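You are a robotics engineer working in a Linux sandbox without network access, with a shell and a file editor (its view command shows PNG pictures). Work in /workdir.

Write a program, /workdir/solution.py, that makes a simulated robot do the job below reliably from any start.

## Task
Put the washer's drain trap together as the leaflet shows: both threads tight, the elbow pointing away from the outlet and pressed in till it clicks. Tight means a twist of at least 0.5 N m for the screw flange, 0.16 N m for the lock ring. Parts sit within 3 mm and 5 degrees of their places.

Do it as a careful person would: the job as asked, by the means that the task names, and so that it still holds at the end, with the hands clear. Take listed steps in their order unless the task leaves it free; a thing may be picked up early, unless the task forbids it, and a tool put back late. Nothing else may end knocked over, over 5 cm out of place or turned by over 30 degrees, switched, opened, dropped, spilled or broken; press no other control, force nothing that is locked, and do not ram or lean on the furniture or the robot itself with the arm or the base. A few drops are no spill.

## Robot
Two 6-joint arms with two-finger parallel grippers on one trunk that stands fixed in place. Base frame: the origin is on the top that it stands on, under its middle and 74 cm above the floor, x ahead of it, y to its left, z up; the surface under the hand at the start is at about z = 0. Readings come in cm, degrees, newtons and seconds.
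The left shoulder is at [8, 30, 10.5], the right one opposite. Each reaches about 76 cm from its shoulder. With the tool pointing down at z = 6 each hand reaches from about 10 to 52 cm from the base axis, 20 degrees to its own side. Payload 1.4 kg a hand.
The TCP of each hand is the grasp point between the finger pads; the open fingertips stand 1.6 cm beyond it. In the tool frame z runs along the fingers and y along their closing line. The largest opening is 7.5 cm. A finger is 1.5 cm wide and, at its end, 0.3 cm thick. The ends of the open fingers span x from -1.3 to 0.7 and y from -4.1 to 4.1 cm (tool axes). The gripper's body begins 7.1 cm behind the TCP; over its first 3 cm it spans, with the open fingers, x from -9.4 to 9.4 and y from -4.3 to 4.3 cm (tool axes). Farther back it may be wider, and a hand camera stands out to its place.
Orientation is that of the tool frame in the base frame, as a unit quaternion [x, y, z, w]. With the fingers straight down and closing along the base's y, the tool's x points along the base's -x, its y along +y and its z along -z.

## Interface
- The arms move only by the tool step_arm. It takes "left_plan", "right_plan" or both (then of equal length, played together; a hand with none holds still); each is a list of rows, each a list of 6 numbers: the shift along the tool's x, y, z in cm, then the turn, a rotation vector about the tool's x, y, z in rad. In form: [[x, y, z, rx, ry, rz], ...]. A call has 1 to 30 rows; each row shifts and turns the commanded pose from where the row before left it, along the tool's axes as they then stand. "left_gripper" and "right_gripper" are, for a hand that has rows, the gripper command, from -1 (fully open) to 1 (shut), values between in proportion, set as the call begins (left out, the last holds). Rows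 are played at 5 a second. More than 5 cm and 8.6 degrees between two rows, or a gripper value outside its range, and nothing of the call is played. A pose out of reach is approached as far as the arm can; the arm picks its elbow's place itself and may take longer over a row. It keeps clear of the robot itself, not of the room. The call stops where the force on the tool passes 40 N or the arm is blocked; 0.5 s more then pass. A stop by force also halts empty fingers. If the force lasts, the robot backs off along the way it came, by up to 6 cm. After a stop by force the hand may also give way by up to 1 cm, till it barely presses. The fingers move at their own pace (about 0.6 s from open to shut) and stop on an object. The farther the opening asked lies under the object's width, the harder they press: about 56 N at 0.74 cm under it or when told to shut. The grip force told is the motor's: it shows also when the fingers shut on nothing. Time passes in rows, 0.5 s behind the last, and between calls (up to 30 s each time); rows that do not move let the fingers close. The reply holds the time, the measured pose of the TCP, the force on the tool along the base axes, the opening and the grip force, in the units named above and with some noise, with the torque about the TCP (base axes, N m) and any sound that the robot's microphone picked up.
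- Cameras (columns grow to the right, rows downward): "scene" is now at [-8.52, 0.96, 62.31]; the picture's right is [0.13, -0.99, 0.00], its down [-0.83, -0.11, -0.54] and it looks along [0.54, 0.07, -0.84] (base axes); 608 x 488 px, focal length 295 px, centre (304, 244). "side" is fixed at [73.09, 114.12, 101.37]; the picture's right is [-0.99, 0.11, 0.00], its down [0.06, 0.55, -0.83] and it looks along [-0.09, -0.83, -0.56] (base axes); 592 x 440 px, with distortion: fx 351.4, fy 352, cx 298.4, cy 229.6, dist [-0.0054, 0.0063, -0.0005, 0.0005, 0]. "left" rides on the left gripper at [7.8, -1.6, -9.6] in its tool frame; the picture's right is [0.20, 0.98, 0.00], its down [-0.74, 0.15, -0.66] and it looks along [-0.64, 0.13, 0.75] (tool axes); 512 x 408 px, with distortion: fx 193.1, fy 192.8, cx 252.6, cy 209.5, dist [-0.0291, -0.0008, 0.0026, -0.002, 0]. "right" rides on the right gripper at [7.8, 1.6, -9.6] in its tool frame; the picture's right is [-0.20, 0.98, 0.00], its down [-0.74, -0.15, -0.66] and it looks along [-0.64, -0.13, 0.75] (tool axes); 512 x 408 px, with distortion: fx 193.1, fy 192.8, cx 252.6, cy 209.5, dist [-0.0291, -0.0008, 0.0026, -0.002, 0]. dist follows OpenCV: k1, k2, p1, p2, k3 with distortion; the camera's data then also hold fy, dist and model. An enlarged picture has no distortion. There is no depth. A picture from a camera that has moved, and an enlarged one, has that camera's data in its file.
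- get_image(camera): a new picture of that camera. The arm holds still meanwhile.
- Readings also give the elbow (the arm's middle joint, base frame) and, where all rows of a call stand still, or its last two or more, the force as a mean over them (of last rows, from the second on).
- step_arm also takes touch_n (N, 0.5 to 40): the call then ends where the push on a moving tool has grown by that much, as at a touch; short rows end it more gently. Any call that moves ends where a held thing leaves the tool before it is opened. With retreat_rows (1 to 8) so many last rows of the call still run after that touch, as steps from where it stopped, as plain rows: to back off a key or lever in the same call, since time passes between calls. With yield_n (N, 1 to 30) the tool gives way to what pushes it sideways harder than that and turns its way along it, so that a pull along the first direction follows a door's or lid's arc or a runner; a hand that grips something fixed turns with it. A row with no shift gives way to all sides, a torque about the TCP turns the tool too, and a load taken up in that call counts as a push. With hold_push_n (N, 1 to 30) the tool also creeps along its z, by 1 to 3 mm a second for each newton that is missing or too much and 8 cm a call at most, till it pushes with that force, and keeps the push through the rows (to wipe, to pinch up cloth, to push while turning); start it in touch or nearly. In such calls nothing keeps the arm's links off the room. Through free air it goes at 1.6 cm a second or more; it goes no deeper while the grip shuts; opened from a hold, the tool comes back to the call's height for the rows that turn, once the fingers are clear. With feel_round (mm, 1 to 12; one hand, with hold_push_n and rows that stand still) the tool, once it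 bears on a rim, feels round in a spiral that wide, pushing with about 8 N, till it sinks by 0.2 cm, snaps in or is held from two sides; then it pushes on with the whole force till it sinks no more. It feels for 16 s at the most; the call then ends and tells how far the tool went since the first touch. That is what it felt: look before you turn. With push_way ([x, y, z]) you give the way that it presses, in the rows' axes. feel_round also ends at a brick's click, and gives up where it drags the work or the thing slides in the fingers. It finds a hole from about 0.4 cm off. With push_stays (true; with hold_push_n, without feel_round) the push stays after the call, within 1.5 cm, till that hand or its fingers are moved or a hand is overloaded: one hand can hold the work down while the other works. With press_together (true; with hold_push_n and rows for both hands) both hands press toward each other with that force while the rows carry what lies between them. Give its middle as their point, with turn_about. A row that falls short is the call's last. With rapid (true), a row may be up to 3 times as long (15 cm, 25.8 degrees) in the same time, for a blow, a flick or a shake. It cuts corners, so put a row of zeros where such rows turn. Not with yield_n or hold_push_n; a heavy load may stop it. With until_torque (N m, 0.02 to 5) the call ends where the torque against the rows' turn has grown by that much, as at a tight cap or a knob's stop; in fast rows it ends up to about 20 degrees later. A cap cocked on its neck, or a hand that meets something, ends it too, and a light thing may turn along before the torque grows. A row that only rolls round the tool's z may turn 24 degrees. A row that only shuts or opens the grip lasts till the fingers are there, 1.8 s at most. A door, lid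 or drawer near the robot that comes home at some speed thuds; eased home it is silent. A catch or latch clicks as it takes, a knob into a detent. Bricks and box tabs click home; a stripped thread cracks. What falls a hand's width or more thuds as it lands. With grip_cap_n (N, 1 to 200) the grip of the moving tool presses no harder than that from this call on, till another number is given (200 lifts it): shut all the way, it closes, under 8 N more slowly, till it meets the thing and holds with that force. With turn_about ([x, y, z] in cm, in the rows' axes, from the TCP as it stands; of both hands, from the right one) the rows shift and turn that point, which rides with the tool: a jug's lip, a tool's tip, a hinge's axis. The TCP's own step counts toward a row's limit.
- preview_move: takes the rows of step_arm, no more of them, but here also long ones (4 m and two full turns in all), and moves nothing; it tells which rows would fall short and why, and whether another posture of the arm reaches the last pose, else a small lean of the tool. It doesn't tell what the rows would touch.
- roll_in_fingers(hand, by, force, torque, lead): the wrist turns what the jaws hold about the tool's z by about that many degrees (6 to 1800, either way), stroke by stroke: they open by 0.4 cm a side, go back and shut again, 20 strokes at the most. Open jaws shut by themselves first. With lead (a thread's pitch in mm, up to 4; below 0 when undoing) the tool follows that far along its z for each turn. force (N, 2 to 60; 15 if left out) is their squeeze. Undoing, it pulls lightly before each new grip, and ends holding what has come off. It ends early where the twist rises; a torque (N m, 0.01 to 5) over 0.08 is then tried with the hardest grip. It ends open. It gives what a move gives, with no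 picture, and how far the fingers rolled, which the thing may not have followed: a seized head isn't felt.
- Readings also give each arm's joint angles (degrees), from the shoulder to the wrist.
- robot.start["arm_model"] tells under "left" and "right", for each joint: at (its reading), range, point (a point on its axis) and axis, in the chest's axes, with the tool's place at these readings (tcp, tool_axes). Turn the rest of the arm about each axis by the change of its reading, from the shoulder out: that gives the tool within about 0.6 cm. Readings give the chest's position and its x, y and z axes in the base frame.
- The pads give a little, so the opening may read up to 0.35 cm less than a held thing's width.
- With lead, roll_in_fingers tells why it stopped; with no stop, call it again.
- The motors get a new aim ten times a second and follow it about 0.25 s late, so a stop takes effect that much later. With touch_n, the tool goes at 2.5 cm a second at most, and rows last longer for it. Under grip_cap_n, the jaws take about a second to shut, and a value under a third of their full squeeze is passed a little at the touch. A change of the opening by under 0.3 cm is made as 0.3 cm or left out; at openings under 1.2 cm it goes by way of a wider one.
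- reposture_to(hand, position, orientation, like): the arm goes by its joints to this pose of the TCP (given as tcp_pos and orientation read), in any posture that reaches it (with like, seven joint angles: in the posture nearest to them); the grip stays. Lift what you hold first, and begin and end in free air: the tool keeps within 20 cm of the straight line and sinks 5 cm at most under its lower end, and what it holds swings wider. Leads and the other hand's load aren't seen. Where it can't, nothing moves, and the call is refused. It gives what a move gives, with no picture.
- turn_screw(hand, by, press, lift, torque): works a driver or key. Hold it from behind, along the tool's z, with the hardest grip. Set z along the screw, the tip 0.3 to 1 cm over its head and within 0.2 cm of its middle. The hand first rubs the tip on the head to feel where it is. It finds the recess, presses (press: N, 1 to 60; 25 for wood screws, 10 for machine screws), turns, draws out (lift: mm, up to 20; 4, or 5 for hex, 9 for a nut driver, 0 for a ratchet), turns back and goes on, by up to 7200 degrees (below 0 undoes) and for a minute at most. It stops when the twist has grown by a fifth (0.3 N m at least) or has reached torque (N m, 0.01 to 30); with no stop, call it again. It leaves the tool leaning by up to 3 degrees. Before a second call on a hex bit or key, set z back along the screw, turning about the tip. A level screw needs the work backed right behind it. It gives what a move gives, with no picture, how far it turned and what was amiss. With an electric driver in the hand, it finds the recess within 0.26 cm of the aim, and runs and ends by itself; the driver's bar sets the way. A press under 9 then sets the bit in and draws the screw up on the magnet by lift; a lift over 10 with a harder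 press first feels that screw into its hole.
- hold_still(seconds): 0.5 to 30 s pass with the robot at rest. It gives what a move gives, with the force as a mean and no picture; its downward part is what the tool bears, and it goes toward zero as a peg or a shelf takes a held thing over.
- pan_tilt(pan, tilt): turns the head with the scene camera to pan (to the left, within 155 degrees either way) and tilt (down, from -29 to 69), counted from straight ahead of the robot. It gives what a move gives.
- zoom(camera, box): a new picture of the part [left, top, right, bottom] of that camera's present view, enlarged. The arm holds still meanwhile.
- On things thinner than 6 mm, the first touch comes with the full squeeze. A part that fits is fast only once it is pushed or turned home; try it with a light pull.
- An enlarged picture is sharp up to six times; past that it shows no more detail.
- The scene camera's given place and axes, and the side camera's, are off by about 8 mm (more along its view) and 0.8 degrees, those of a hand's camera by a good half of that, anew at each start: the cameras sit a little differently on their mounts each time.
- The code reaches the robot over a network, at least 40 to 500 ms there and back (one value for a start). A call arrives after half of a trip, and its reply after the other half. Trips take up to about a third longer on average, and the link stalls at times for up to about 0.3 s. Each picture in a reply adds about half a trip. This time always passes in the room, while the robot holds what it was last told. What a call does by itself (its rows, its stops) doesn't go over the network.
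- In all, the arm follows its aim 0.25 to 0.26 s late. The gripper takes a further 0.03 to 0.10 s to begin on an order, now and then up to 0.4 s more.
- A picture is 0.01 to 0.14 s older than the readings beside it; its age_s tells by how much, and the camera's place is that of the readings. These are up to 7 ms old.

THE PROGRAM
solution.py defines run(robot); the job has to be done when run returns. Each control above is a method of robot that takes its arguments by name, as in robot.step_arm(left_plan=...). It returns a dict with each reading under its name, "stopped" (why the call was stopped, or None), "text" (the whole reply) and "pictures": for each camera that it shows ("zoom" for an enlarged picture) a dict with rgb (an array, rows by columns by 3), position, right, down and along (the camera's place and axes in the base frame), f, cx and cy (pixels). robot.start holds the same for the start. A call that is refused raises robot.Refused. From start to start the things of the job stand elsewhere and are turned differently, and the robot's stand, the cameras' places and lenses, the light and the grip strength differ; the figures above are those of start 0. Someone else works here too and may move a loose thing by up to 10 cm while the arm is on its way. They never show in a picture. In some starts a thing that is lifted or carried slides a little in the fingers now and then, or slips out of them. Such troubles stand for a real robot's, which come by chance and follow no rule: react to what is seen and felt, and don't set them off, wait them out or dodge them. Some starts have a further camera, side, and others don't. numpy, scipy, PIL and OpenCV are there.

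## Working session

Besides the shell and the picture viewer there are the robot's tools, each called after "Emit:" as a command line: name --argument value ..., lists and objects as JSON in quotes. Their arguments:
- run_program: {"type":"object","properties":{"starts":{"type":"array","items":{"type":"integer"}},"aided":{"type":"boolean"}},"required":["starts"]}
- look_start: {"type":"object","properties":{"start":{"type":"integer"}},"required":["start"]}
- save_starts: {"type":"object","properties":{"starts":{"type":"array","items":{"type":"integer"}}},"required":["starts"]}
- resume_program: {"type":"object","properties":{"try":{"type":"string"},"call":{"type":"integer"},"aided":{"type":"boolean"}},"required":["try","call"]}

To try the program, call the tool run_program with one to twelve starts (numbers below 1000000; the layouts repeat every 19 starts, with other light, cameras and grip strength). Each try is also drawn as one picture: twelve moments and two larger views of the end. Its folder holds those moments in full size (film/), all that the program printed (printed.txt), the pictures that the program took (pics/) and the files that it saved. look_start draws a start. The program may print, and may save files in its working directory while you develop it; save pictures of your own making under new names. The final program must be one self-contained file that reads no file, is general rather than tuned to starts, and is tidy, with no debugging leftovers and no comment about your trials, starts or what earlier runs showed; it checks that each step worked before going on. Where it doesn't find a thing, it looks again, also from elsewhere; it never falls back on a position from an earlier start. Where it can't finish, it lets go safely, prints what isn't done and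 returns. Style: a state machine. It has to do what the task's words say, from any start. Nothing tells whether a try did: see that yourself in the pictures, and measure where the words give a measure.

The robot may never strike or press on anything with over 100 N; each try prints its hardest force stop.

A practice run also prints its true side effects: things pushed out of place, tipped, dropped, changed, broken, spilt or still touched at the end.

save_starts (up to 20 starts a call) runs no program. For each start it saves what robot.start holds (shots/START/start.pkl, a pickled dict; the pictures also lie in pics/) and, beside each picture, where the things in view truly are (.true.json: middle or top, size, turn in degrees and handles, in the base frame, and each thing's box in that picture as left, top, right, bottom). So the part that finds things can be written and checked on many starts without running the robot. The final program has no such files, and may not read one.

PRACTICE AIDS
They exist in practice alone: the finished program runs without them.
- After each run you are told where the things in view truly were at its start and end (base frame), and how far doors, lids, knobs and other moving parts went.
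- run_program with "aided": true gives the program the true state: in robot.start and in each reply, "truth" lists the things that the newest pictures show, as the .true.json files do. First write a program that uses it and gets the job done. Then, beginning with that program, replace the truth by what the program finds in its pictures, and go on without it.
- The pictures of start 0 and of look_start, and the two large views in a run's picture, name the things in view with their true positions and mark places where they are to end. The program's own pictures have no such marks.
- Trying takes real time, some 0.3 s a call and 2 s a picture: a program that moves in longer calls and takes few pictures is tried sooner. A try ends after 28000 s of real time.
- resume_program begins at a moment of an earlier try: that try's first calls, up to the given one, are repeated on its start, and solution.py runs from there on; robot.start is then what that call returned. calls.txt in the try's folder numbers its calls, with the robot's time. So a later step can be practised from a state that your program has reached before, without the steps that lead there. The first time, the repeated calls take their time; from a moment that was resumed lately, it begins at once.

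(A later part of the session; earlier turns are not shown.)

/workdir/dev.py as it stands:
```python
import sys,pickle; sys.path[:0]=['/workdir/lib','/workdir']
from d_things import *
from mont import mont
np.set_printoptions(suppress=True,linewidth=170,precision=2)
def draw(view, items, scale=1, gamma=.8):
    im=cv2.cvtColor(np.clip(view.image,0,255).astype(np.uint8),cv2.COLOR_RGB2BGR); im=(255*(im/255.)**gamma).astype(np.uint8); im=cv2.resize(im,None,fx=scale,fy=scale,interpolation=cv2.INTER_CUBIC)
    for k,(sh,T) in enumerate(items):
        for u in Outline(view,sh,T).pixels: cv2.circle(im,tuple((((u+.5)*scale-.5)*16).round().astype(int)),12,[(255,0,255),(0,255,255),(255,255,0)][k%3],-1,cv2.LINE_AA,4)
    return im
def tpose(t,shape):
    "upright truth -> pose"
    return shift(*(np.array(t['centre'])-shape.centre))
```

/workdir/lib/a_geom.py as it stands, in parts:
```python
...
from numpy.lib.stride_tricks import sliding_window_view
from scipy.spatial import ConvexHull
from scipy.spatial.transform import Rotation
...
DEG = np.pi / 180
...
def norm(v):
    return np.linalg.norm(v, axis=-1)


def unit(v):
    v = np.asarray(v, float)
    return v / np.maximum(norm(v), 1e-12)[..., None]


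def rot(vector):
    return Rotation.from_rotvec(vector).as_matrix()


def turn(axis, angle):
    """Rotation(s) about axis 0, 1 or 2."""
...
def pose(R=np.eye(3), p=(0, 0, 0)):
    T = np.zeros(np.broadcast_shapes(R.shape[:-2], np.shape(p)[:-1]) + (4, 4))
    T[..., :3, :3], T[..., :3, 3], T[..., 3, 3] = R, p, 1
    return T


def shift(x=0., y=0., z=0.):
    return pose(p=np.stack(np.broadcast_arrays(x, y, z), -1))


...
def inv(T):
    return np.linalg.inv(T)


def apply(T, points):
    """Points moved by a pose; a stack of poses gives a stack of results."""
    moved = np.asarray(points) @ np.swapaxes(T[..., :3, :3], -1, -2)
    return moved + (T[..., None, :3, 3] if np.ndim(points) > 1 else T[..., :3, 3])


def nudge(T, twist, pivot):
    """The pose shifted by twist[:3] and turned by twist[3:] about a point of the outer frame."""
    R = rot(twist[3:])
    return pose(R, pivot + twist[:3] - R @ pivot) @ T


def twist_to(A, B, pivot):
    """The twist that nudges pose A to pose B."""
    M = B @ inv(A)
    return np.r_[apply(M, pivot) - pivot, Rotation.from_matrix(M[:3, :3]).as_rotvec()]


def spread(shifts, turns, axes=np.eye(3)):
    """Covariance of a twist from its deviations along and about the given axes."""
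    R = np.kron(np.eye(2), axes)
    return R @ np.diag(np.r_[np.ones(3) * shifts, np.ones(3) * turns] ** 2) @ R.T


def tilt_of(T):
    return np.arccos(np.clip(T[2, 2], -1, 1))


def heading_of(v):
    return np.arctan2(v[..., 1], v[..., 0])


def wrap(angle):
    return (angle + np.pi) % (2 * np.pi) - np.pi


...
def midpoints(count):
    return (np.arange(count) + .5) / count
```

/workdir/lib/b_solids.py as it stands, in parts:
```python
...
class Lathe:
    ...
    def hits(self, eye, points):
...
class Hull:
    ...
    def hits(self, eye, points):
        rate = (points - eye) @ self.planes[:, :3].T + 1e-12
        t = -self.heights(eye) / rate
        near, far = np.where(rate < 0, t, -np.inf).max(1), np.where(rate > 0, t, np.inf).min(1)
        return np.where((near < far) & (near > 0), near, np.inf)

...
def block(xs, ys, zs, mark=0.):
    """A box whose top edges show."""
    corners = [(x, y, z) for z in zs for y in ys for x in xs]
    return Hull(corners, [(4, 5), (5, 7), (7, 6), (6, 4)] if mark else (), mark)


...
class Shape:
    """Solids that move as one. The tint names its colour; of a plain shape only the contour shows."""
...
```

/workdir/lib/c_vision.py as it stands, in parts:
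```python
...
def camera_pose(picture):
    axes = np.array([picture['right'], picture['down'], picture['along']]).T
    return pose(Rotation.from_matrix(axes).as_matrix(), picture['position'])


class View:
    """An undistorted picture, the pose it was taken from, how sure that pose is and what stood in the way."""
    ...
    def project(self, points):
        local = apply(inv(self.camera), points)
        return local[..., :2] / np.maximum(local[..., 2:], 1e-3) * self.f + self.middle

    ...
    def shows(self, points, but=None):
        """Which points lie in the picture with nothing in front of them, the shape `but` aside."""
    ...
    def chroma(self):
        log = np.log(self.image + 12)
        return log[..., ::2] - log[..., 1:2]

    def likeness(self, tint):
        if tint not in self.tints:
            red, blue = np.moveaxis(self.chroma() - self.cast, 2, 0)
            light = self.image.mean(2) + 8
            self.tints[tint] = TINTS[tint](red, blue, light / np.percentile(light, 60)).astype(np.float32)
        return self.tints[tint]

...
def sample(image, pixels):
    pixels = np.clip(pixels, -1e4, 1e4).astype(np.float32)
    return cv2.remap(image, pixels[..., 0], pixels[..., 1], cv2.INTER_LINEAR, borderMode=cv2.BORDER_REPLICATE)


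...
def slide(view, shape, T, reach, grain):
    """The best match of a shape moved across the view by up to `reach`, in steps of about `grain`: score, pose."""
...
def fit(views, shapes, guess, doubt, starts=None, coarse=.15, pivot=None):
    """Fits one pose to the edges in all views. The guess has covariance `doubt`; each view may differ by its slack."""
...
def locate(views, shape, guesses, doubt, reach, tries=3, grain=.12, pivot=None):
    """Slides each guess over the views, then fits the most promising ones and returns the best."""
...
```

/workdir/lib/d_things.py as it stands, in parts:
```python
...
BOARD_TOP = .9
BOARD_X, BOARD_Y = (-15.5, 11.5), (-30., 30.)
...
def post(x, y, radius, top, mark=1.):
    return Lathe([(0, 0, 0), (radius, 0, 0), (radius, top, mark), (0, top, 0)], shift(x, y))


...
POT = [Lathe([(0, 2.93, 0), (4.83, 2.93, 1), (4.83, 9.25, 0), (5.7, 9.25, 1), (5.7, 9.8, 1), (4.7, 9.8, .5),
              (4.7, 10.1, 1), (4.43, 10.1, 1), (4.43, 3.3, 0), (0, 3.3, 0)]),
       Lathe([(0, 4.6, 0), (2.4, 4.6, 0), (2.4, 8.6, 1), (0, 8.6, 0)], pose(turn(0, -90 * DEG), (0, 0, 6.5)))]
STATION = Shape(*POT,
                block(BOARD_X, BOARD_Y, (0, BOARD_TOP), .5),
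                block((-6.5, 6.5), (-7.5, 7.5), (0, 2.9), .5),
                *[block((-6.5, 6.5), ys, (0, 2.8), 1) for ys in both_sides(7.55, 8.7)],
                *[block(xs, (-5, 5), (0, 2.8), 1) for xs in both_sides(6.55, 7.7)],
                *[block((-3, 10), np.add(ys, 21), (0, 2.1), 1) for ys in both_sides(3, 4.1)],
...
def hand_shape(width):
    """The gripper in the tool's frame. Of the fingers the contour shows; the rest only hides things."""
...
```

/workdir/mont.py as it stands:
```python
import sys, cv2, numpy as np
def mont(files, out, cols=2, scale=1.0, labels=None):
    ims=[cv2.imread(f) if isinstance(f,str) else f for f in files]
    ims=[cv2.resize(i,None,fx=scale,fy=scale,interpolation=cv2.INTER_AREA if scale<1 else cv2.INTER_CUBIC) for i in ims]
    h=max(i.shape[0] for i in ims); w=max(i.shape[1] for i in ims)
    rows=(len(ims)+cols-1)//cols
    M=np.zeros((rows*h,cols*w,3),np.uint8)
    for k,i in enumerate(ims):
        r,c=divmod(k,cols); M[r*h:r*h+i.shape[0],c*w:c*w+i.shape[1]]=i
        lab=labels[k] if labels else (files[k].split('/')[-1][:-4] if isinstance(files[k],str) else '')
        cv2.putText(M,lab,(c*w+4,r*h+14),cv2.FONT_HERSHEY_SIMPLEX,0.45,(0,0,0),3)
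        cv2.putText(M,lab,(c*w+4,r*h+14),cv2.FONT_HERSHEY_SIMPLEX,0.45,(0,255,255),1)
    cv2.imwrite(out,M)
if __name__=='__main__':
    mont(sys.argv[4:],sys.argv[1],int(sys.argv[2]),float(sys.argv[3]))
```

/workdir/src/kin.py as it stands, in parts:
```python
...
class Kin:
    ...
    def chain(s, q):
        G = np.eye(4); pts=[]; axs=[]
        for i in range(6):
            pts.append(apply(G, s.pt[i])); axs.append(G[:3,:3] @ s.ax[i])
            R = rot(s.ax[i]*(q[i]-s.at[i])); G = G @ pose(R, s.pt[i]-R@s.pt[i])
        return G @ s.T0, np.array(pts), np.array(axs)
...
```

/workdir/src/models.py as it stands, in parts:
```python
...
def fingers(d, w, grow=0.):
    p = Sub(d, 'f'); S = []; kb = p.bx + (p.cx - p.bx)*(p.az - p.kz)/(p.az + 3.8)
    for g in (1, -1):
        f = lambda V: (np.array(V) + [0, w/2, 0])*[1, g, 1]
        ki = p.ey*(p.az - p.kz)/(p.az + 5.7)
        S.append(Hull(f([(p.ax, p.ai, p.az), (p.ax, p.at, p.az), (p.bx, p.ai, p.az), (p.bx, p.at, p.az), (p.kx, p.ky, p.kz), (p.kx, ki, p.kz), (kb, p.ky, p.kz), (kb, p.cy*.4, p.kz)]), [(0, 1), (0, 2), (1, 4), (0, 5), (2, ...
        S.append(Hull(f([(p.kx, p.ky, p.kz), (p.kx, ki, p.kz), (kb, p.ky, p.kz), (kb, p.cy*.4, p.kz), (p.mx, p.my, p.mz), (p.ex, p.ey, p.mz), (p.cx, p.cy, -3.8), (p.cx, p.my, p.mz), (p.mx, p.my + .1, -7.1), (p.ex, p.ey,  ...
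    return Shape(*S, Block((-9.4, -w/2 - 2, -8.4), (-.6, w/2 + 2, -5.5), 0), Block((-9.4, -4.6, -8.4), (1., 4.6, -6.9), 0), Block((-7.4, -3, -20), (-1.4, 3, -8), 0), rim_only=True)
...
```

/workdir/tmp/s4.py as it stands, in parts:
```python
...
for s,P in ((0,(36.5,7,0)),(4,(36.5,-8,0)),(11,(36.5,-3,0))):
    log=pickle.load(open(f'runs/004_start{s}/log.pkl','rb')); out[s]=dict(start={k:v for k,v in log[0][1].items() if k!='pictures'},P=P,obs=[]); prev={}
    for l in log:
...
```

```bash
cd /workdir; sed -i 's/^from scipy.spatial import ConvexHull/from scipy.optimize import least_squares\nfrom scipy.spatial import ConvexHull/' lib/a_geom.py
python3 - <<'E'
s=open('/workdir/lib/a_geom.py').read()
s=s.replace('''    """The twist that nudges pose A to pose B."""
    M = B @ inv(A)
    return np.r_[apply(M, pivot) - pivot, Rotation.from_matrix(M[:3, :3]).as_rotvec()]''','''    """The twist that nudges pose A to pose B."""
    M = B @ inv(A)
    return np.concatenate([apply(M, pivot) - pivot, Rotation.from_matrix(M[..., :3, :3]).as_rotvec()], -1)


def from_twist(twist):
    return pose(rot(twist[3:]), twist[:3])


def between(A, B, count, pivot):
    """Poses from just after A to B; the pivot, a point that rides along, goes straight."""
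    about = apply(A, pivot)
    twist = twist_to(A, B, about)
    return np.array([nudge(A, twist * (k + 1) / count, about) for k in range(count)])''')
open('/workdir/lib/a_geom.py','w').write(s)
E
cat > lib/e_arm.py <<'E'
from d_things import *


# -------------------------------------------------------------------------------------------------------------- arms

WIDEST = 7.5
FRICTION = np.array([.35, .6, .8, 1., .6, .6]) * DEG     # how far each joint trails its command
SAG = np.array([0, .35, .15, 0, 0, 0]) * DEG
PLAY = np.array([.1, .03, .05, .2, .33, .6]) * DEG       # how far each link trails its motor, typically
# Deviations of an arm's errors: joint zeros, play, the base's place and lean, the tool's place and turn.
ERRORS = np.r_[np.array([1, 1, 1, 2, 2, 2.5]) * DEG, .4 * PLAY + .04 * DEG, [.5] * 3, [.45 * DEG] * 3,
               [.15] * 3, [.3 * DEG] * 3]


class Trouble(Exception):
    """A step did not work out."""


class Chain:
    """An arm's kinematics. Joints: heading, upper arm from upright, elbow, wrist pitch, wrist side, roll."""

    def __init__(self, start, side):
        model, used = start['arm_model'][side], [0, 1, 3, 4, 5, 6]
        chest = pose(np.array(start['chest axes']).T, start['chest position'])
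        points = apply(chest, np.array(model['point'])[used])
        axes = unit(np.array(model['axis'])[used] @ chest[:3, :3].T)
        tool = chest @ pose(Rotation.from_matrix(np.array(model['tool_axes']).T).as_matrix(), model['tcp'])
        wrist = points[5] + axes[5] * ((points[4] - points[5]) @ axes[5])
        self.wrist, self.base = apply(inv(tool), wrist), np.r_[points[0, :2], points[1, 2]]
        self.shoulder = norm(points[1, :2] - points[0, :2])
        self.lengths = norm(np.diff([points[1], points[2], points[3], wrist], axis=0))
        q = self.joints(tool)
        sense = np.sign((self.frames(q)[2] * axes).sum(1))
        travel = (np.array(model['range']) - np.array(model['at'])[:, None])[used] * DEG
        self.limits = np.sort(q[:, None] + sense[:, None] * travel, 1)

    def frames(self, q):
        """The tool's pose; the shoulder, elbow and both wrist points; the joints' axes."""
        H, lean = turn(2, q[..., 0]), np.cumsum(q[..., 1:4], -1)[..., None]
        out = H[..., None, :, 0]
        links = self.lengths[:, None] * (np.sin(lean) * out + np.cos(lean) * Z)
        points = self.base + np.cumsum(np.concatenate([self.shoulder * out, links], -2), -2)
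        forearm = H @ turn(1, lean[..., 2, 0])
        R = forearm @ turn(0, q[..., 4]) @ turn(2, q[..., 5])
        axes = np.stack([H[..., 2], H[..., 1], H[..., 1], H[..., 1], forearm[..., 0], R[..., 2]], -2)
        return pose(R, points[..., 3, :] - R @ self.wrist), points, axes

    def tool(self, q):
        return self.frames(q)[0]

    def joints(self, T):
        """The joint angles for tool poses; NaN where out of reach."""
        wrist = apply(T, self.wrist) - self.base
        heading = heading_of(wrist)
        M = turn(2, -heading) @ T[..., :3, :3]
        pitch = (np.arctan2(M[..., 0, 2], M[..., 2, 2]) + 1) % (2 * np.pi) - 1
        upper, fore, last = self.lengths
        r, z = norm(wrist[..., :2]) - self.shoulder - last * np.sin(pitch), wrist[..., 2] - last * np.cos(pitch)
        cos = (r * r + z * z - upper ** 2 - fore ** 2) / (2 * upper * fore)
        elbow = np.arccos(np.where(np.abs(cos) < 1, cos, np.nan))
        lean = np.arctan2(r, z) - np.arctan2(fore * np.sin(elbow), upper + fore * cos)
        return np.stack([heading, lean, elbow, pitch - lean - elbow, np.arcsin(np.clip(-M[..., 1, 2], -1, 1)),
                         np.arctan2(M[..., 1, 0], M[..., 1, 1])], -1)

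    def margin(self, q):
        """The least angle left to a joint's end."""
        return np.nan_to_num(np.minimum(q - self.limits[:, 0], self.limits[:, 1] - q).min(-1), nan=-9.)


def hand_balls(width, camera):
    """Balls (x, y, z, radius) that cover a hand, in the tool's frame."""
    balls = []
    for z, thick in ((1.42, .3), (.7, .42), (-.1, .58), (-1., .78), (-2., 1.15), (-3.2, 1.65), (-4.7, 2.2)):
        edge = -.55 - .89 * (1.57 - z) + thick / 2
        for x in np.linspace(.7 - thick / 2, edge, 2 + int((.7 - edge) / (thick + .9))):
            balls += [(x, side * (width + thick) / 2, z, thick / 2) for side in (1, -1)]
    for x in np.linspace(-.4, -8.4, 4):
        balls += [(x, side * (width / 2 + 1.1), -6.5, 1.4) for side in (1, -1)]
        balls += [(x, y, -7.7, 1.4) for y in (-3.2, 0, 3.2)]
    balls += [(-4.4, 0, z, 3.4) for z in (-10.5, -13.5, -16.5)] + [(-8.3, 0, -9.5, 2.)]
    balls += [(8.5, camera[1], -10.4, 2.), (5.2, .8 * camera[1], -11.3, 1.1), (2., .5 * camera[1], -12., 1.1)]
    return np.array(balls)


class Arm:
    """One arm. Its poses are true ones in the station's frame, as far as its errors are known."""

    def __init__(self, robot, side):
        self.robot, self.side, self.chain = robot, side, Chain(robot.start, side)
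        self.lens = robot.start['pictures'][side]
        self.command = self.read(robot.start)
        self.reply, self.q, self.play = robot.start, self.chain.joints(self.command), np.zeros(6)
        self.given_mount = self.mount = inv(self.command) @ camera_pose(self.lens)
        self.stand, self.errors = np.eye(4), np.zeros(len(ERRORS))
        self.opening, self.cast = WIDEST, np.zeros(2)
        self.load, self.hold = None, None       # the part in the hand and its pose in the tool's frame

    def read(self, reply):
        return pose(Rotation.from_quat(reply[self.side + '_orientation']).as_matrix(), reply[self.side + '_tcp_pos'])

    @property
    def width(self):
        return self.reply[self.side + '_gripper_width']

    @property
    def tool(self):
        return self.tool_at(self.q, self.play)

    @property
    def base(self):
        return apply(self.stand, self.chain.base)

    def true_frames(self):
        """What goes before and after the nominal chain."""
        base = pose(p=self.chain.base)
        return self.stand @ base @ from_twist(self.errors[12:18]) @ inv(base), from_twist(self.errors[18:])

    def lag(self, play):
        return self.errors[:6] - (PLAY + self.errors[6:12]) * play

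    def tool_at(self, q, play=0.):
        before, after = self.true_frames()
        return before @ self.chain.tool(q + self.lag(play)) @ after

    def joints_for(self, T, play=0.):
        before, after = self.true_frames()
        return self.chain.joints(inv(before) @ T @ inv(after)) - self.lag(play)

    def reaches(self, T, spare=3 * DEG):
        return self.chain.margin(self.joints_for(T)) > spare

    def balls(self, q, width=None):
        """Centres and radii of balls round the hand and the links; the upper arm's are the last five."""
        hand = hand_balls(self.width if width is None else width, self.mount[:3, 3])
        points = self.chain.frames(q + self.lag(0.))[1]
        links = [points[..., k, None, :] + t[:, None] * (points[..., k + 1, None, :] - points[..., k, None, :])
                 for k, t in ((2, np.array([.4, .8])), (1, np.linspace(.2, 1, 5)), (0, np.linspace(0, 1, 5)))]
        links = apply(self.true_frames()[0], np.concatenate(links, -2))
        return (np.concatenate([apply(self.tool_at(q), hand[:, :3]), links], -2),
                np.r_[hand[:, 3], 3.8, 3.8, np.full(10, 4.6)])

    def note(self, reading):
        q = self.chain.joints(reading)
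        self.play, self.q = np.clip(self.play + (q - self.q) / PLAY, -1, 1), q

    def send(self, commands, opening=None, **options):
        """Plays commanded poses as rows. Returns why the robot stopped early, or None."""
        if opening is not None:
            self.opening = opening
            options[self.side + '_gripper'] = float(np.clip(1 - 2 * opening / WIDEST, -1, 1))
        for first in range(0, len(commands), 30):
            poses = np.concatenate([[self.command], commands[first:first + 30]])
            rows = twist_to(np.eye(4), inv(poses[:-1]) @ poses[1:], np.zeros(3))
            self.reply = self.robot.step_arm(**{self.side + '_plan': rows.round(5).tolist()}, **options)
            self.note(self.read(self.reply))
            self.command = poses[-1]
            if self.reply['stopped'] or 'commanded pose is now' in self.reply['text']:
                self.command = self.read(self.reply)
                return self.reply['stopped']
        return None

    def follow(self, path, trim=0., touching=False, **options):
        """Moves through joint angles, leading each joint by what its friction takes."""
        lead = FRICTION * np.clip((path[-1] - self.q) / (.15 * DEG), -1, 1) - SAG + trim
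        limits = self.chain.limits + [.3 * DEG, -.3 * DEG]
        commands = self.chain.tool(np.clip(path + lead, *limits.T))
        step = twist_to(self.command, commands[0], self.command[:3, 3])
        count = int(max(norm(step[:3]) / 4.5, norm(step[3:]) / .145)) + 1
        stopped = self.send(np.concatenate([between(self.command, commands[0], count, np.zeros(3)), commands[1:]]),
                            **options)
        if not (stopped or touching) and (np.abs(self.q - path[-1]) > FRICTION + 1.2 * DEG).any():
            self.command = self.chain.tool(self.q + lead)
        return stopped

    def swing(self, goal, pace=3.):
        """Moves straight in joint space, by `pace` a row at most."""
        fine = self.chain.tool(np.linspace(self.q, goal, 21))
        steps = twist_to(np.eye(4), inv(fine[:-1]) @ fine[1:], np.zeros(3))
        count = int(20 * max(norm(steps[:, :3]).max() / pace, norm(steps[:, 3:]).max() / (pace * 2.3 * DEG))) + 1
        return self.follow(np.linspace(self.q, goal, count + 1)[1:])

    def trace(self, poses, **options):
        """Moves the tool through poses."""
        play = np.clip(self.play + (self.joints_for(poses[-1], self.play) - self.q) / PLAY / 2, -1, 1)
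        path = self.joints_for(poses, play)
        if self.chain.margin(path).min() < -1 * DEG:
            raise Trouble('the %s arm cannot reach' % self.side)
        return self.follow(path, **options)

    def glide(self, goal, pace=1., pivot=np.zeros(3), **options):
        """Moves the tool straight to a pose, by `pace` a row at most."""
        twist = twist_to(self.tool, goal, self.tool[:3, 3])
        count = int(max(norm(twist[:3]) / pace, norm(twist[3:]) / (min(pace, 2) * 3.5 * DEG))) + 1
        return self.trace(between(self.tool, goal, count, pivot), **options)

    def settle(self, goal, point=np.zeros(3), within=.08, tries=6):
        """Corrects the pose until a point of the tool's frame is that near its goal, sideways."""
        trim = np.zeros(6)
        for _ in range(tries):
            miss = twist_to(self.tool, goal, apply(self.tool, point))
            if norm(miss[:3] * [1, 1, .5]) < within and norm(miss[3:]) < 1 * DEG:
                break
            self.trace(goal[None], trim=trim)
            trim = trim + .3 * np.clip(self.joints_for(goal, self.play) - self.q, -FRICTION, FRICTION)

    def grip(self, opening, force=None):
        """Opens or shuts the fingers and waits for them."""
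        options = {} if force is None else {'grip_cap_n': force}
        self.send(np.array([self.command] * (1 if opening else 4)), opening, **options)
E
cat > lib/f_scene.py <<'E'
from e_arm import *


# ------------------------------------------------------------------------------------------------------------- scene

POLE = Shape(post(1, 0, 4., 75), post(0, 0, 7.5, 6))
PEDESTAL = Shape(post(0, 0, 5.5, 14), block((-5, 5), (-11, 11), (0, 1)))
POT_ALONE = Shape(*POT, tint='grey')
POT_TOP = np.array([0, 0, 10.])
BOARD_CHROMA = np.array([.33, -.38])
LOOSE_SLACK, ANCHORED_SLACK = spread(.15, .4 * DEG), spread(.025, .15 * DEG)


def ground(points):
    """Height of the table, the board or the gasket's rails under points."""
    x, y = points[..., 0], points[..., 1]
    on_board = (x > BOARD_X[0]) & (x < BOARD_X[1]) & (np.abs(y) < BOARD_Y[1])
    return np.where((np.abs(x - 3.5) < 6.5) & (np.abs(np.abs(y - 21) - 3.55) < .8), 2.1, BOARD_TOP * on_board)


def rested(shape, R, place):
    """The pose of a shape that is turned by R and set down with its middle over a place."""
    T = pose(R, np.r_[place[:2], 0] - R @ shape.centre)
    skin = apply(T, shape.skin)
    return shift(z=(ground(skin) - skin[:, 2]).max()) @ T


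def patches(view, shape, turns, places, count):
    """Where on the table the view shows a patch of the shape's colour and size: (score, place), best first."""
    like = cv2.GaussianBlur(view.likeness(shape.tint), (0, 0), 2)
    skin = shape.skin[np.linspace(0, len(shape.skin) - 1, 43).astype(int)] - shape.centre
    skin *= np.maximum(1 - .3 / norm(skin), 0)[:, None]
    round_it = turn(2, midpoints(16) * 2 * np.pi)[:, :, 0] @ view.camera[:3, :3].T * (shape.radius + .6)
    places = places[view.shows(places + Z * 2)]
    if not len(places):
        return []
    scores = []
    for R in turns:
        middles = places + Z * (rested(shape, R, places[0])[2, 3] * 0 + ground(places) - (skin @ R.T)[:, 2].min())[:, None]
        inner, outer = [sample(like, view.project(middles[:, None] + p)).mean(1) for p in (skin @ R.T, round_it)]
        scores.append(inner - .7 * outer)
    scores, best = np.max(scores, 0), []
    while len(best) < count and scores.max() > .1:
        best.append((scores.max(), places[scores.argmax()]))
        scores = np.where(norm(places - best[-1][1]) < shape.radius + 1, 0, scores)
    return best


def grid(xs, ys, step):
    return np.stack(np.meshgrid(np.arange(*xs, step), np.arange(*ys, step), [0.]), -1).reshape(-1, 3)


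class Scene:
    """Both arms, and what is known of the things round them."""

    def __init__(self, robot):
        self.robot, self.random = robot, np.random.default_rng(0)
        self.arms = [Arm(robot, 'left'), Arm(robot, 'right')]
        self.poses = {}             # of the parts that no hand holds, by shape
        self.station_known = False
        self.keep_above = 11.       # nothing on the table is higher; dropped once the parts are found
        self.sightings = []

    def other(self, arm):
        return self.arms[arm is self.arms[0]]

    # -- keeping clear

    def things(self, but=()):
        fixed = [(STATION, np.eye(4))] if self.station_known else []
        return fixed + [(shape, T) for shape, T in self.poses.items() if shape not in but]

    def gaps(self, points, but=()):
        """Distances from points to the table, to the things on it and to the leaflet's side of the board."""
        flat = points.reshape(-1, 3)
        gap = flat[:, 2] - self.keep_above
        if self.station_known:
            gap = np.minimum(gap, .95 * (BOARD_X[1] + 2 + .3 * flat[:, 2] - flat[:, 0]))
        stands = [(PEDESTAL, pose(arm.stand[:3, :3], arm.base * [1, 1, 0])) for arm in self.arms]
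        for shape, T in self.things(but) + stands + [(POLE, self.arms[0].stand)]:
            near = norm(flat - apply(T, shape.centre)) < shape.radius + np.minimum(gap, 8)
            gap[near] = np.minimum(gap[near], shape.gap(apply(inv(T), flat[near])))
        return gap.reshape(points.shape[:-1])

    def clearance(self, arm, q, width=None, but=(), with_load=True, with_other=True):
        """The least gap that the arm leaves to anything, for each row of joint angles."""
        centres, radii = arm.balls(q, width)
        gap = (self.gaps(centres[:, :-5], but) - radii[:-5]).min(1)
        hand = norm(centres[:, :-12, None] - centres[:, None, -5:]) - radii[:-12, None] - radii[-5:]
        gap = np.minimum(gap, hand.min((1, 2)))
        if with_other:
            others, other_radii = self.other(arm).balls(self.other(arm).q)
            big, other_big = radii > 1, other_radii > .35
            apart = norm(centres[:, big | (radii < .16), None] - others[other_big]) - other_radii[other_big]
            gap = np.minimum(gap, (apart.min(2) - radii[big | (radii < .16)]).min(1) - 2)
        if arm.load and with_load:
            gap = np.minimum(gap, self.gaps(apply(arm.tool_at(q) @ arm.hold, arm.load.skin[::3]), but).min(1))
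        return gap

    def route(self, arm, goal, room=2.):
        """Joint waypoints to a goal that keep clear of everything, or None."""
        ends = np.array([arm.q, goal])
        tight = self.clearance(arm, ends) - .25
        places = arm.tool_at(ends)[:, :3, 3]
        for attempt in range(250):
            size = min(attempt / 60, 1.5)
            shares = [[], [.5], [.1, .9], [.15], [.85]][attempt and 1 + attempt % 4]
            vias = [arm.q + t * (goal - arm.q) + size * (self.random.normal(0, .2, 6) - [0, .35, .15, 0, 0, 0])
                    for t in shares]
            way = np.array([arm.q, *vias, goal])
            if len(vias) and arm.chain.margin(way[1:-1]).min() < 3 * DEG:
                continue
            path = np.concatenate([np.linspace(a, b, int(norm((b - a) * [1, 1, 1, .5, .4, .3]) / .05) + 2)
                                   for a, b in zip(way, way[1:])])
            away = norm(arm.tool_at(path)[:, None, :3, 3] - places)
            if (self.clearance(arm, path) > np.minimum(room, (tight + .25 * away).min(1))).all():
                return way[1:]
        return None

    def travel(self, arm, goal):
        way = self.route(arm, goal)
        if way is None:
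            self.park(self.other(arm))
            way = self.route(arm, goal)
        if way is None:
            raise Trouble('no free way for the %s arm' % arm.side)
        self.take(arm, way)

    def take(self, arm, way):
        for q in way:
            if arm.swing(q, 2. if arm.load else 3.2):
                raise Trouble('the %s arm was stopped on its way' % arm.side)

    def park(self, arm):
        """Draws an arm back to its own side."""
        goal = np.array([10 * np.sign(arm.chain.base[1]), -20, 95, 70, 0, 0]) * DEG
        way = self.route(arm, goal) if np.abs(goal - arm.q).max() > 3 * DEG else None
        self.take(arm, [] if way is None else way)

    # -- looking

    def blockers(self, arm=None):
        hands = [(hand_shape(each.width), each.tool) for each in self.arms]
        loads = [(each.load, each.tool @ each.hold) for each in self.arms if each.load]
        return hands + loads + self.things()

    def snap(self, arm, point, radius):
        """An enlarged picture of a ball, from where the arm stands."""
        local, lens = apply(inv(arm.tool @ arm.mount), point), arm.lens
        size = np.array(lens['rgb'].shape[1::-1]) - 1.
        stretch = norm(local) / local[2]
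        half = np.minimum(max(lens['f'] * radius / local[2] * stretch ** .5, 36) * np.array([1.25, 1]), size / 2)
        middle = np.clip(local[:2] / local[2] * lens['f'] + [lens['cx'], lens['cy']], half, size - half)
        picture = self.robot.zoom(camera=arm.side, box=np.r_[middle - half, middle + half].round(1).tolist())
        picture = picture['pictures']['zoom']
        arm.note(camera_pose(picture) @ inv(arm.given_mount))
        return View(picture, arm.tool @ arm.mount, LOOSE_SLACK, self.blockers(), arm.cast)

    def aim(self, arm, point, distance, elevation, azimuth=None, roll=None, radius=3., of=(), room=3.):
        """Moves an arm to where its camera sees a ball from about that distance and direction. False if it can't."""
        count, normal = 4000, self.random.normal
        R = (turn(2, heading_of(point - arm.base) + normal(0, .5, count)) @ turn(1, normal(2.8, .55, count))
             @ turn(0, normal(0, .4, count)) @ turn(2, normal(0, .9, count)) @ arm.mount[:3, :3])
        top = -.12 - radius / distance
        sight = unit(np.c_[normal(0, .15, count), top - np.abs(normal(0, .15, count)), np.ones(count)])
        away, reach = -(R @ sight[..., None])[..., 0], distance * self.random.uniform(.85, 1.5, count)
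        eyes = point + reach[:, None] * away
        q = arm.joints_for(pose(R, eyes) @ inv(arm.mount))
        cost = np.abs(np.arcsin(away[:, 2]) - elevation) / (8 * DEG) + np.abs(reach / distance - 1) * 8
        cost += .5 * norm(q - arm.q) + 3 * norm(sight[:, :2]) + (0 if roll is None else 4 * np.abs(q[:, 5] - roll))
        if azimuth is not None:
            cost += np.abs(wrap(heading_of(away) - azimuth)) * np.cos(elevation) / (12 * DEG)
        order = [k for k in np.argsort(cost) if arm.chain.margin(q[k]) > 5 * DEG][:400]
        others = [(shape, T) for shape, T in self.things(but=of) if shape is not STATION or STATION not in of]
        others.append((hand_shape(self.other(arm).width), self.other(arm).tool))
        probes, tries = point + .4 * radius * np.r_[np.eye(3), -np.eye(3)[:2]], 0
        for k in order:
            hidden = any((shape.hits(apply(inv(T), eyes[k]), apply(inv(T), probes)) < .93).any() for shape, T in others)
            if not hidden and tries < 4 and self.clearance(arm, q[k][None])[0] > room:
                way, tries = self.route(arm, q[k]), tries + 1
                if way is not None:
                    self.take(arm, way)
                    return True
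        return False

    # -- calibration

    def find_mount(self, arm):
        """Finds how the camera sits on the hand from pictures of the fingers."""
        views, hands = [], []
        for opening in (2., WIDEST):
            arm.grip(opening)
            view = self.snap(arm, apply(arm.tool, -1.2 * Z), 5.2)
            view.camera, view.slack, view.blockers = arm.given_mount, spread(.01, .05 * DEG), []
            views.append(view)
            hands.append(hand_shape(arm.width))
        eye, sight = arm.given_mount[:3, 3], unit(arm.given_mount[:3, 3])
        starts = []
        for depth in np.arange(-1.2, 1.3, .3):
            slid = [slide(view, hand, pose(p=depth * sight), 1.3, .06) for view, hand in zip(views, hands)]
            starts.append((sum(score for score, _ in slid), [T for _, T in slid]))
        starts.sort(key=lambda each: -each[0])
        found = max((fit(views, hands, np.eye(4), spread(.5, .8 * DEG), each, .1, np.zeros(3)) for _, each in starts[:3]),
                    key=lambda each: each.score)
        if found.score < .45:
            return False
        arm.mount = inv(found.pose) @ arm.given_mount
        return True

    def see_station(self, arm, view, guesses, doubt, reach):
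        """Finds the station in a view and keeps what that tells of the arm. False if it isn't found."""
        view.blockers = view.blockers[:2]
        rolled = [nudge(T, np.r_[0, 0, 0, view.camera[:3, 2] * a * doubt], apply(T, POT_TOP))
                  for T in guesses for a in (-1, -.5, 0, .5, 1)]
        found = locate([view], STATION, rolled, spread(reach, doubt), reach, 4, .25, POT_TOP)
        if found.score < .55 or found.share < .25:
            return False
        view.camera = inv(found.pose) @ view.camera
        lever = np.eye(6)
        lever[:3, 3:] = np.cross(POT_TOP - apply(view.camera @ inv(arm.mount), arm.chain.wrist), np.eye(3))
        back = np.kron(np.eye(2), found.pose[:3, :3].T)
        doubt = back @ inv(found.information) @ back.T + lever @ spread(.08, .3 * DEG) @ lever.T
        self.sightings.append((arm, arm.q, arm.play, view.camera, inv(np.linalg.cholesky(doubt))))
        board = grid((-14, 11), (-28, 29), 1.) + Z * BOARD_TOP
        board = board[(np.abs(board[:, :2]) > [9, 10]).any(1) & view.shows(board)]
        if len(board) > 150:
            arm.cast = np.median(sample(view.chroma(), view.project(board)[None])[0], 0) - BOARD_CHROMA
        self.calibrate()
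        return True

    def calibrate(self):
        """Fits the robot's stand and both arms' errors to all sightings of the station."""
        def misses(x):
            terms = [x[3:]]
            for each, errors in zip(self.arms, x[3:].reshape(2, -1)):
                each.stand, each.errors = inv(pose(turn(2, x[2]), (x[0], x[1], 0))), errors * ERRORS
                own = [sighting[1:] for sighting in self.sightings if sighting[0] is each]
                if own:
                    q, play, cameras, whiten = map(np.array, zip(*own))
                    miss = (whiten @ twist_to(each.tool_at(q, play) @ each.mount, cameras, POT_TOP)[..., None])[..., 0]
                    terms.append((miss / (1 + (miss ** 2).sum(1, keepdims=True) / 25) ** .25).ravel())
            return np.concatenate(terms)

        arm, q, _, camera, _ = self.sightings[0]
        station = arm.chain.tool(q) @ arm.mount @ inv(camera)
        first = np.r_[station[:2, 3], heading_of(station[:3, 0]), np.zeros(2 * len(ERRORS))]
        misses(least_squares(misses, first, method='lm', max_nfev=400).x)
        self.station_known = True

    def find_station(self, arm):
        """Looks for the pot in front of the robot, from several places if need be."""
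        for y, elevation in ((0, 55), (10, 40), (-10, 40), (0, 70)):
            if self.aim(arm, np.array([35., y, 5]), 38, elevation * DEG, radius=12, room=5):
                view = self.snap(arm, np.array([35., y, 5]), 24)
                turns = turn(2, np.arange(4) * np.pi / 2)
                for _, place in patches(view, POT_ALONE, turns, grid((15, 55), (-30, 30), 1.5), 4):
                    guesses = [pose(turn(2, a), place) for a in np.arange(24) * np.pi / 12]
                    best = max((slide(view, STATION, T, 4, .5) for T in guesses), key=lambda each: each[0])[1]
                    if self.see_station(arm, view, [best], 8 * DEG, 3):
                        return
        raise Trouble('the pot was not found')

    def learn(self, arm):
        """Sights the station from varied postures until the arm's errors are known."""
        side, seen = np.sign(arm.chain.base[1]), 0
        plan = [(30, 50, 0), (24, 30, 50), (24, 65, -50), (32, 25, -35), (22, 45, 20), (30, 65, 70), (24, 25, -70),
                (26, 40, 0), (28, 55, 35), (28, 35, -20)]
        for distance, elevation, roll in plan:
            if seen < 7 and self.aim(arm, POT_TOP / 2, distance, elevation * DEG, roll=side * roll * DEG, radius=9,
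                                     of=[STATION], room=4 if seen < 2 else 2):
                view = self.snap(arm, POT_TOP / 2, 15)
                seen += self.see_station(arm, view, [np.eye(4)], (5 if seen < 2 else 2) * DEG, 5 if seen < 2 else 2.5)
        if seen < 4:
            raise Trouble('the %s camera does not make out the pot' % arm.side)
E
cat > rec.py <<'E'
"dev: records calls; replays them offline"
import pickle,copy
class Rec:
    def __init__(s,robot): s.r=robot; s.start=robot.start; s.Refused=robot.Refused; s.log=[('start',{},robot.start)]; s.truth={}; s.see(robot.start)
    def see(s,r):
        for t in r.get('truth') or []: s.truth[t['name']]=t
    def __getattr__(s,n):
        f=getattr(s.r,n)
        def g(**k):
            r=f(**k); s.log.append((n,k,r)); s.see(r); return r
        return g
    def save(s): pickle.dump(s.log,open('log.pkl','wb'))
class Replay:
    class Refused(Exception): pass
    def __init__(s,path): s.log=pickle.load(open(path,'rb')); s.start=s.log[0][2]; s.i=0
    def __getattr__(s,n):
        def g(**k):
            s.i+=1; e=s.log[s.i]; assert e[0]==n,(s.i,e[0],n); return e[2]
        return g
E
cat > solution.py <<'E'
import os; os.environ['OMP_NUM_THREADS']='1'
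import sys,pickle,time; sys.path[:0]=['/workdir/lib','/workdir']
from f_scene import *
from rec import Rec
np.set_printoptions(suppress=True,linewidth=170,precision=2)
def run(robot):
    robot=Rec(robot); S=Scene(robot); t=time.process_time(); views=[]
    snap=S.snap
    def snap2(*a):
        v=snap(*a); views.append((len(robot.log)-1,a[0].side,a[0].q,a[0].play,v)); return v
    S.snap=snap2
    try:
        for a in S.arms:
            a.glide(pose(turn(1,-15*DEG)@a.tool[:3,:3],a.tool[:3,3]+[-3,0,7]),2.)
        for a in S.arms: S.park(a)
        for a in S.arms: print(S.find_mount(a),twist_to(a.given_mount,a.mount,a.mount[:3,3])*[1,1,1,57,57,57])
        S.find_station(S.arms[0])
        for a in S.arms: S.learn(a); S.park(a); print(a.errors[:6]/DEG,a.errors[6:12]/DEG,a.errors[12:15],a.cast)
        print(len(S.sightings),inv(a.stand)[:2,3],heading_of(a.stand[:3,0])/DEG,time.process_time()-t)
        for a in S.arms:
            sg=np.sign(a.chain.base[1])
            for p in ((-18,11*sg,0),(-2,21*sg,0),(-16,26*sg,0)):
                p=np.array(p,float)
                if S.aim(a,p,33,70*DEG,radius=10): S.snap(a,p,17)
                else: print('noaim',p)
            S.park(a)
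    finally:
        robot.save()
        for a in S.arms: a.robot=None
        S.robot=None; del S.snap
        for v in views: v[-1].image=None; v[-1].tints={}; v[-1].maps={}
        pickle.dump((S,views),open('scene.pkl','wb'))
E
cat > tmp/fake.py <<'E'
import sys; sys.path.insert(0,'/workdir')
from dev import *; from f_scene import *
import time
class F:
    def __init__(s): s.start=pickle.load(open('shots/0/start.pkl','rb')); s.r=dict(s.start); s.T={x:Arm.read(type('a',(),{'side':x}),s.start) for x in('left','right')}
    def step_arm(s,**k):
        for x in s.T:
            for r in k.get(x+'_plan',[]):
                assert norm(np.array(r[:3]))<=5 and norm(np.array(r[3:]))<=.15,r
                s.T[x]=s.T[x]@from_twist(np.array(r))
            s.r[x+'_tcp_pos']=s.T[x][:3,3]; s.r[x+'_orientation']=Rotation.from_matrix(s.T[x][:3,:3]).as_quat()
        s.r.update(stopped=None,text=''); print({a:len(b) for a,b in k.items() if 'plan' in a},s.T['left'][:3,3],s.T['right'][:3,3]); return dict(s.r)
S=Scene(F())
for a in S.arms: a.glide(pose(turn(1,-15*DEG)@a.tool[:3,:3],a.tool[:3,3]+[-3,0,7]),2.); print(a.q/DEG)
for a in S.arms: S.park(a); print(a.tool)
t=time.time(); print(S.aim(S.arms[0],np.array([35.,0,5]),38,55*DEG,radius=12,room=5),time.time()-t,S.arms[0].q/DEG)
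E
OMP_NUM_THREADS=1 python3 tmp/fake.py
```

```text
{'left_plan': 4} [36.98 29.3  18.55] [ 39.8  -29.48  12.17]
[-1.25  4.63 71.51 87.95 -0.34 -1.57]
{'right_plan': 4} [36.98 29.3  18.55] [ 36.95 -29.41  19.38]
[ 0.94  5.72 68.29 90.76  0.1   1.43]
{'left_plan': 3} [33.15 34.83 19.85] [ 36.95 -29.41  19.38]
[[-0.79 -0.18  0.58 33.09]
 [-0.14  0.98  0.1  34.82]
 [-0.59 -0.   -0.81 19.83]
 [ 0.    0.    0.    1.  ]]
{'right_plan': 4} [33.15 34.83 19.85] [ 33.14 -34.88  19.84]
[[ -0.79   0.18   0.58  33.09]
 [  0.14   0.98  -0.1  -34.83]
 [ -0.59   0.    -0.81  19.82]
 [  0.     0.     0.     1.  ]]
{'left_plan': 8} [30.01 13.05 27.01] [ 33.14 -34.88  19.84]
True 0.06531143188476562 [-13.59  -3.66  69.46  92.8   31.7  -34.  ]
```

```bash
cd /workdir; sed -i 's/goal = np.array(\[10 \* np.sign(arm.chain.base\[1\]), -20, 95, 70, 0, 0\]) \* DEG/goal = np.array([20 * np.sign(arm.chain.base[1]), -35, 82, 88, 0, 0]) * DEG/' lib/f_scene.py
python3 - <<'E'
s=open('/workdir/solution.py').read()
s=s.replace("        for a in S.arms: S.park(a)\n","").replace("        S.find_station","        S.park(S.arms[1]); S.find_station")
open('/workdir/solution.py','w').write(s)
E
sed -i 's/(rested(shape, R, places\[0\])\[2, 3\] \* 0 + ground(places)/(ground(places)/' lib/f_scene.py
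```

```text
(no output)
```

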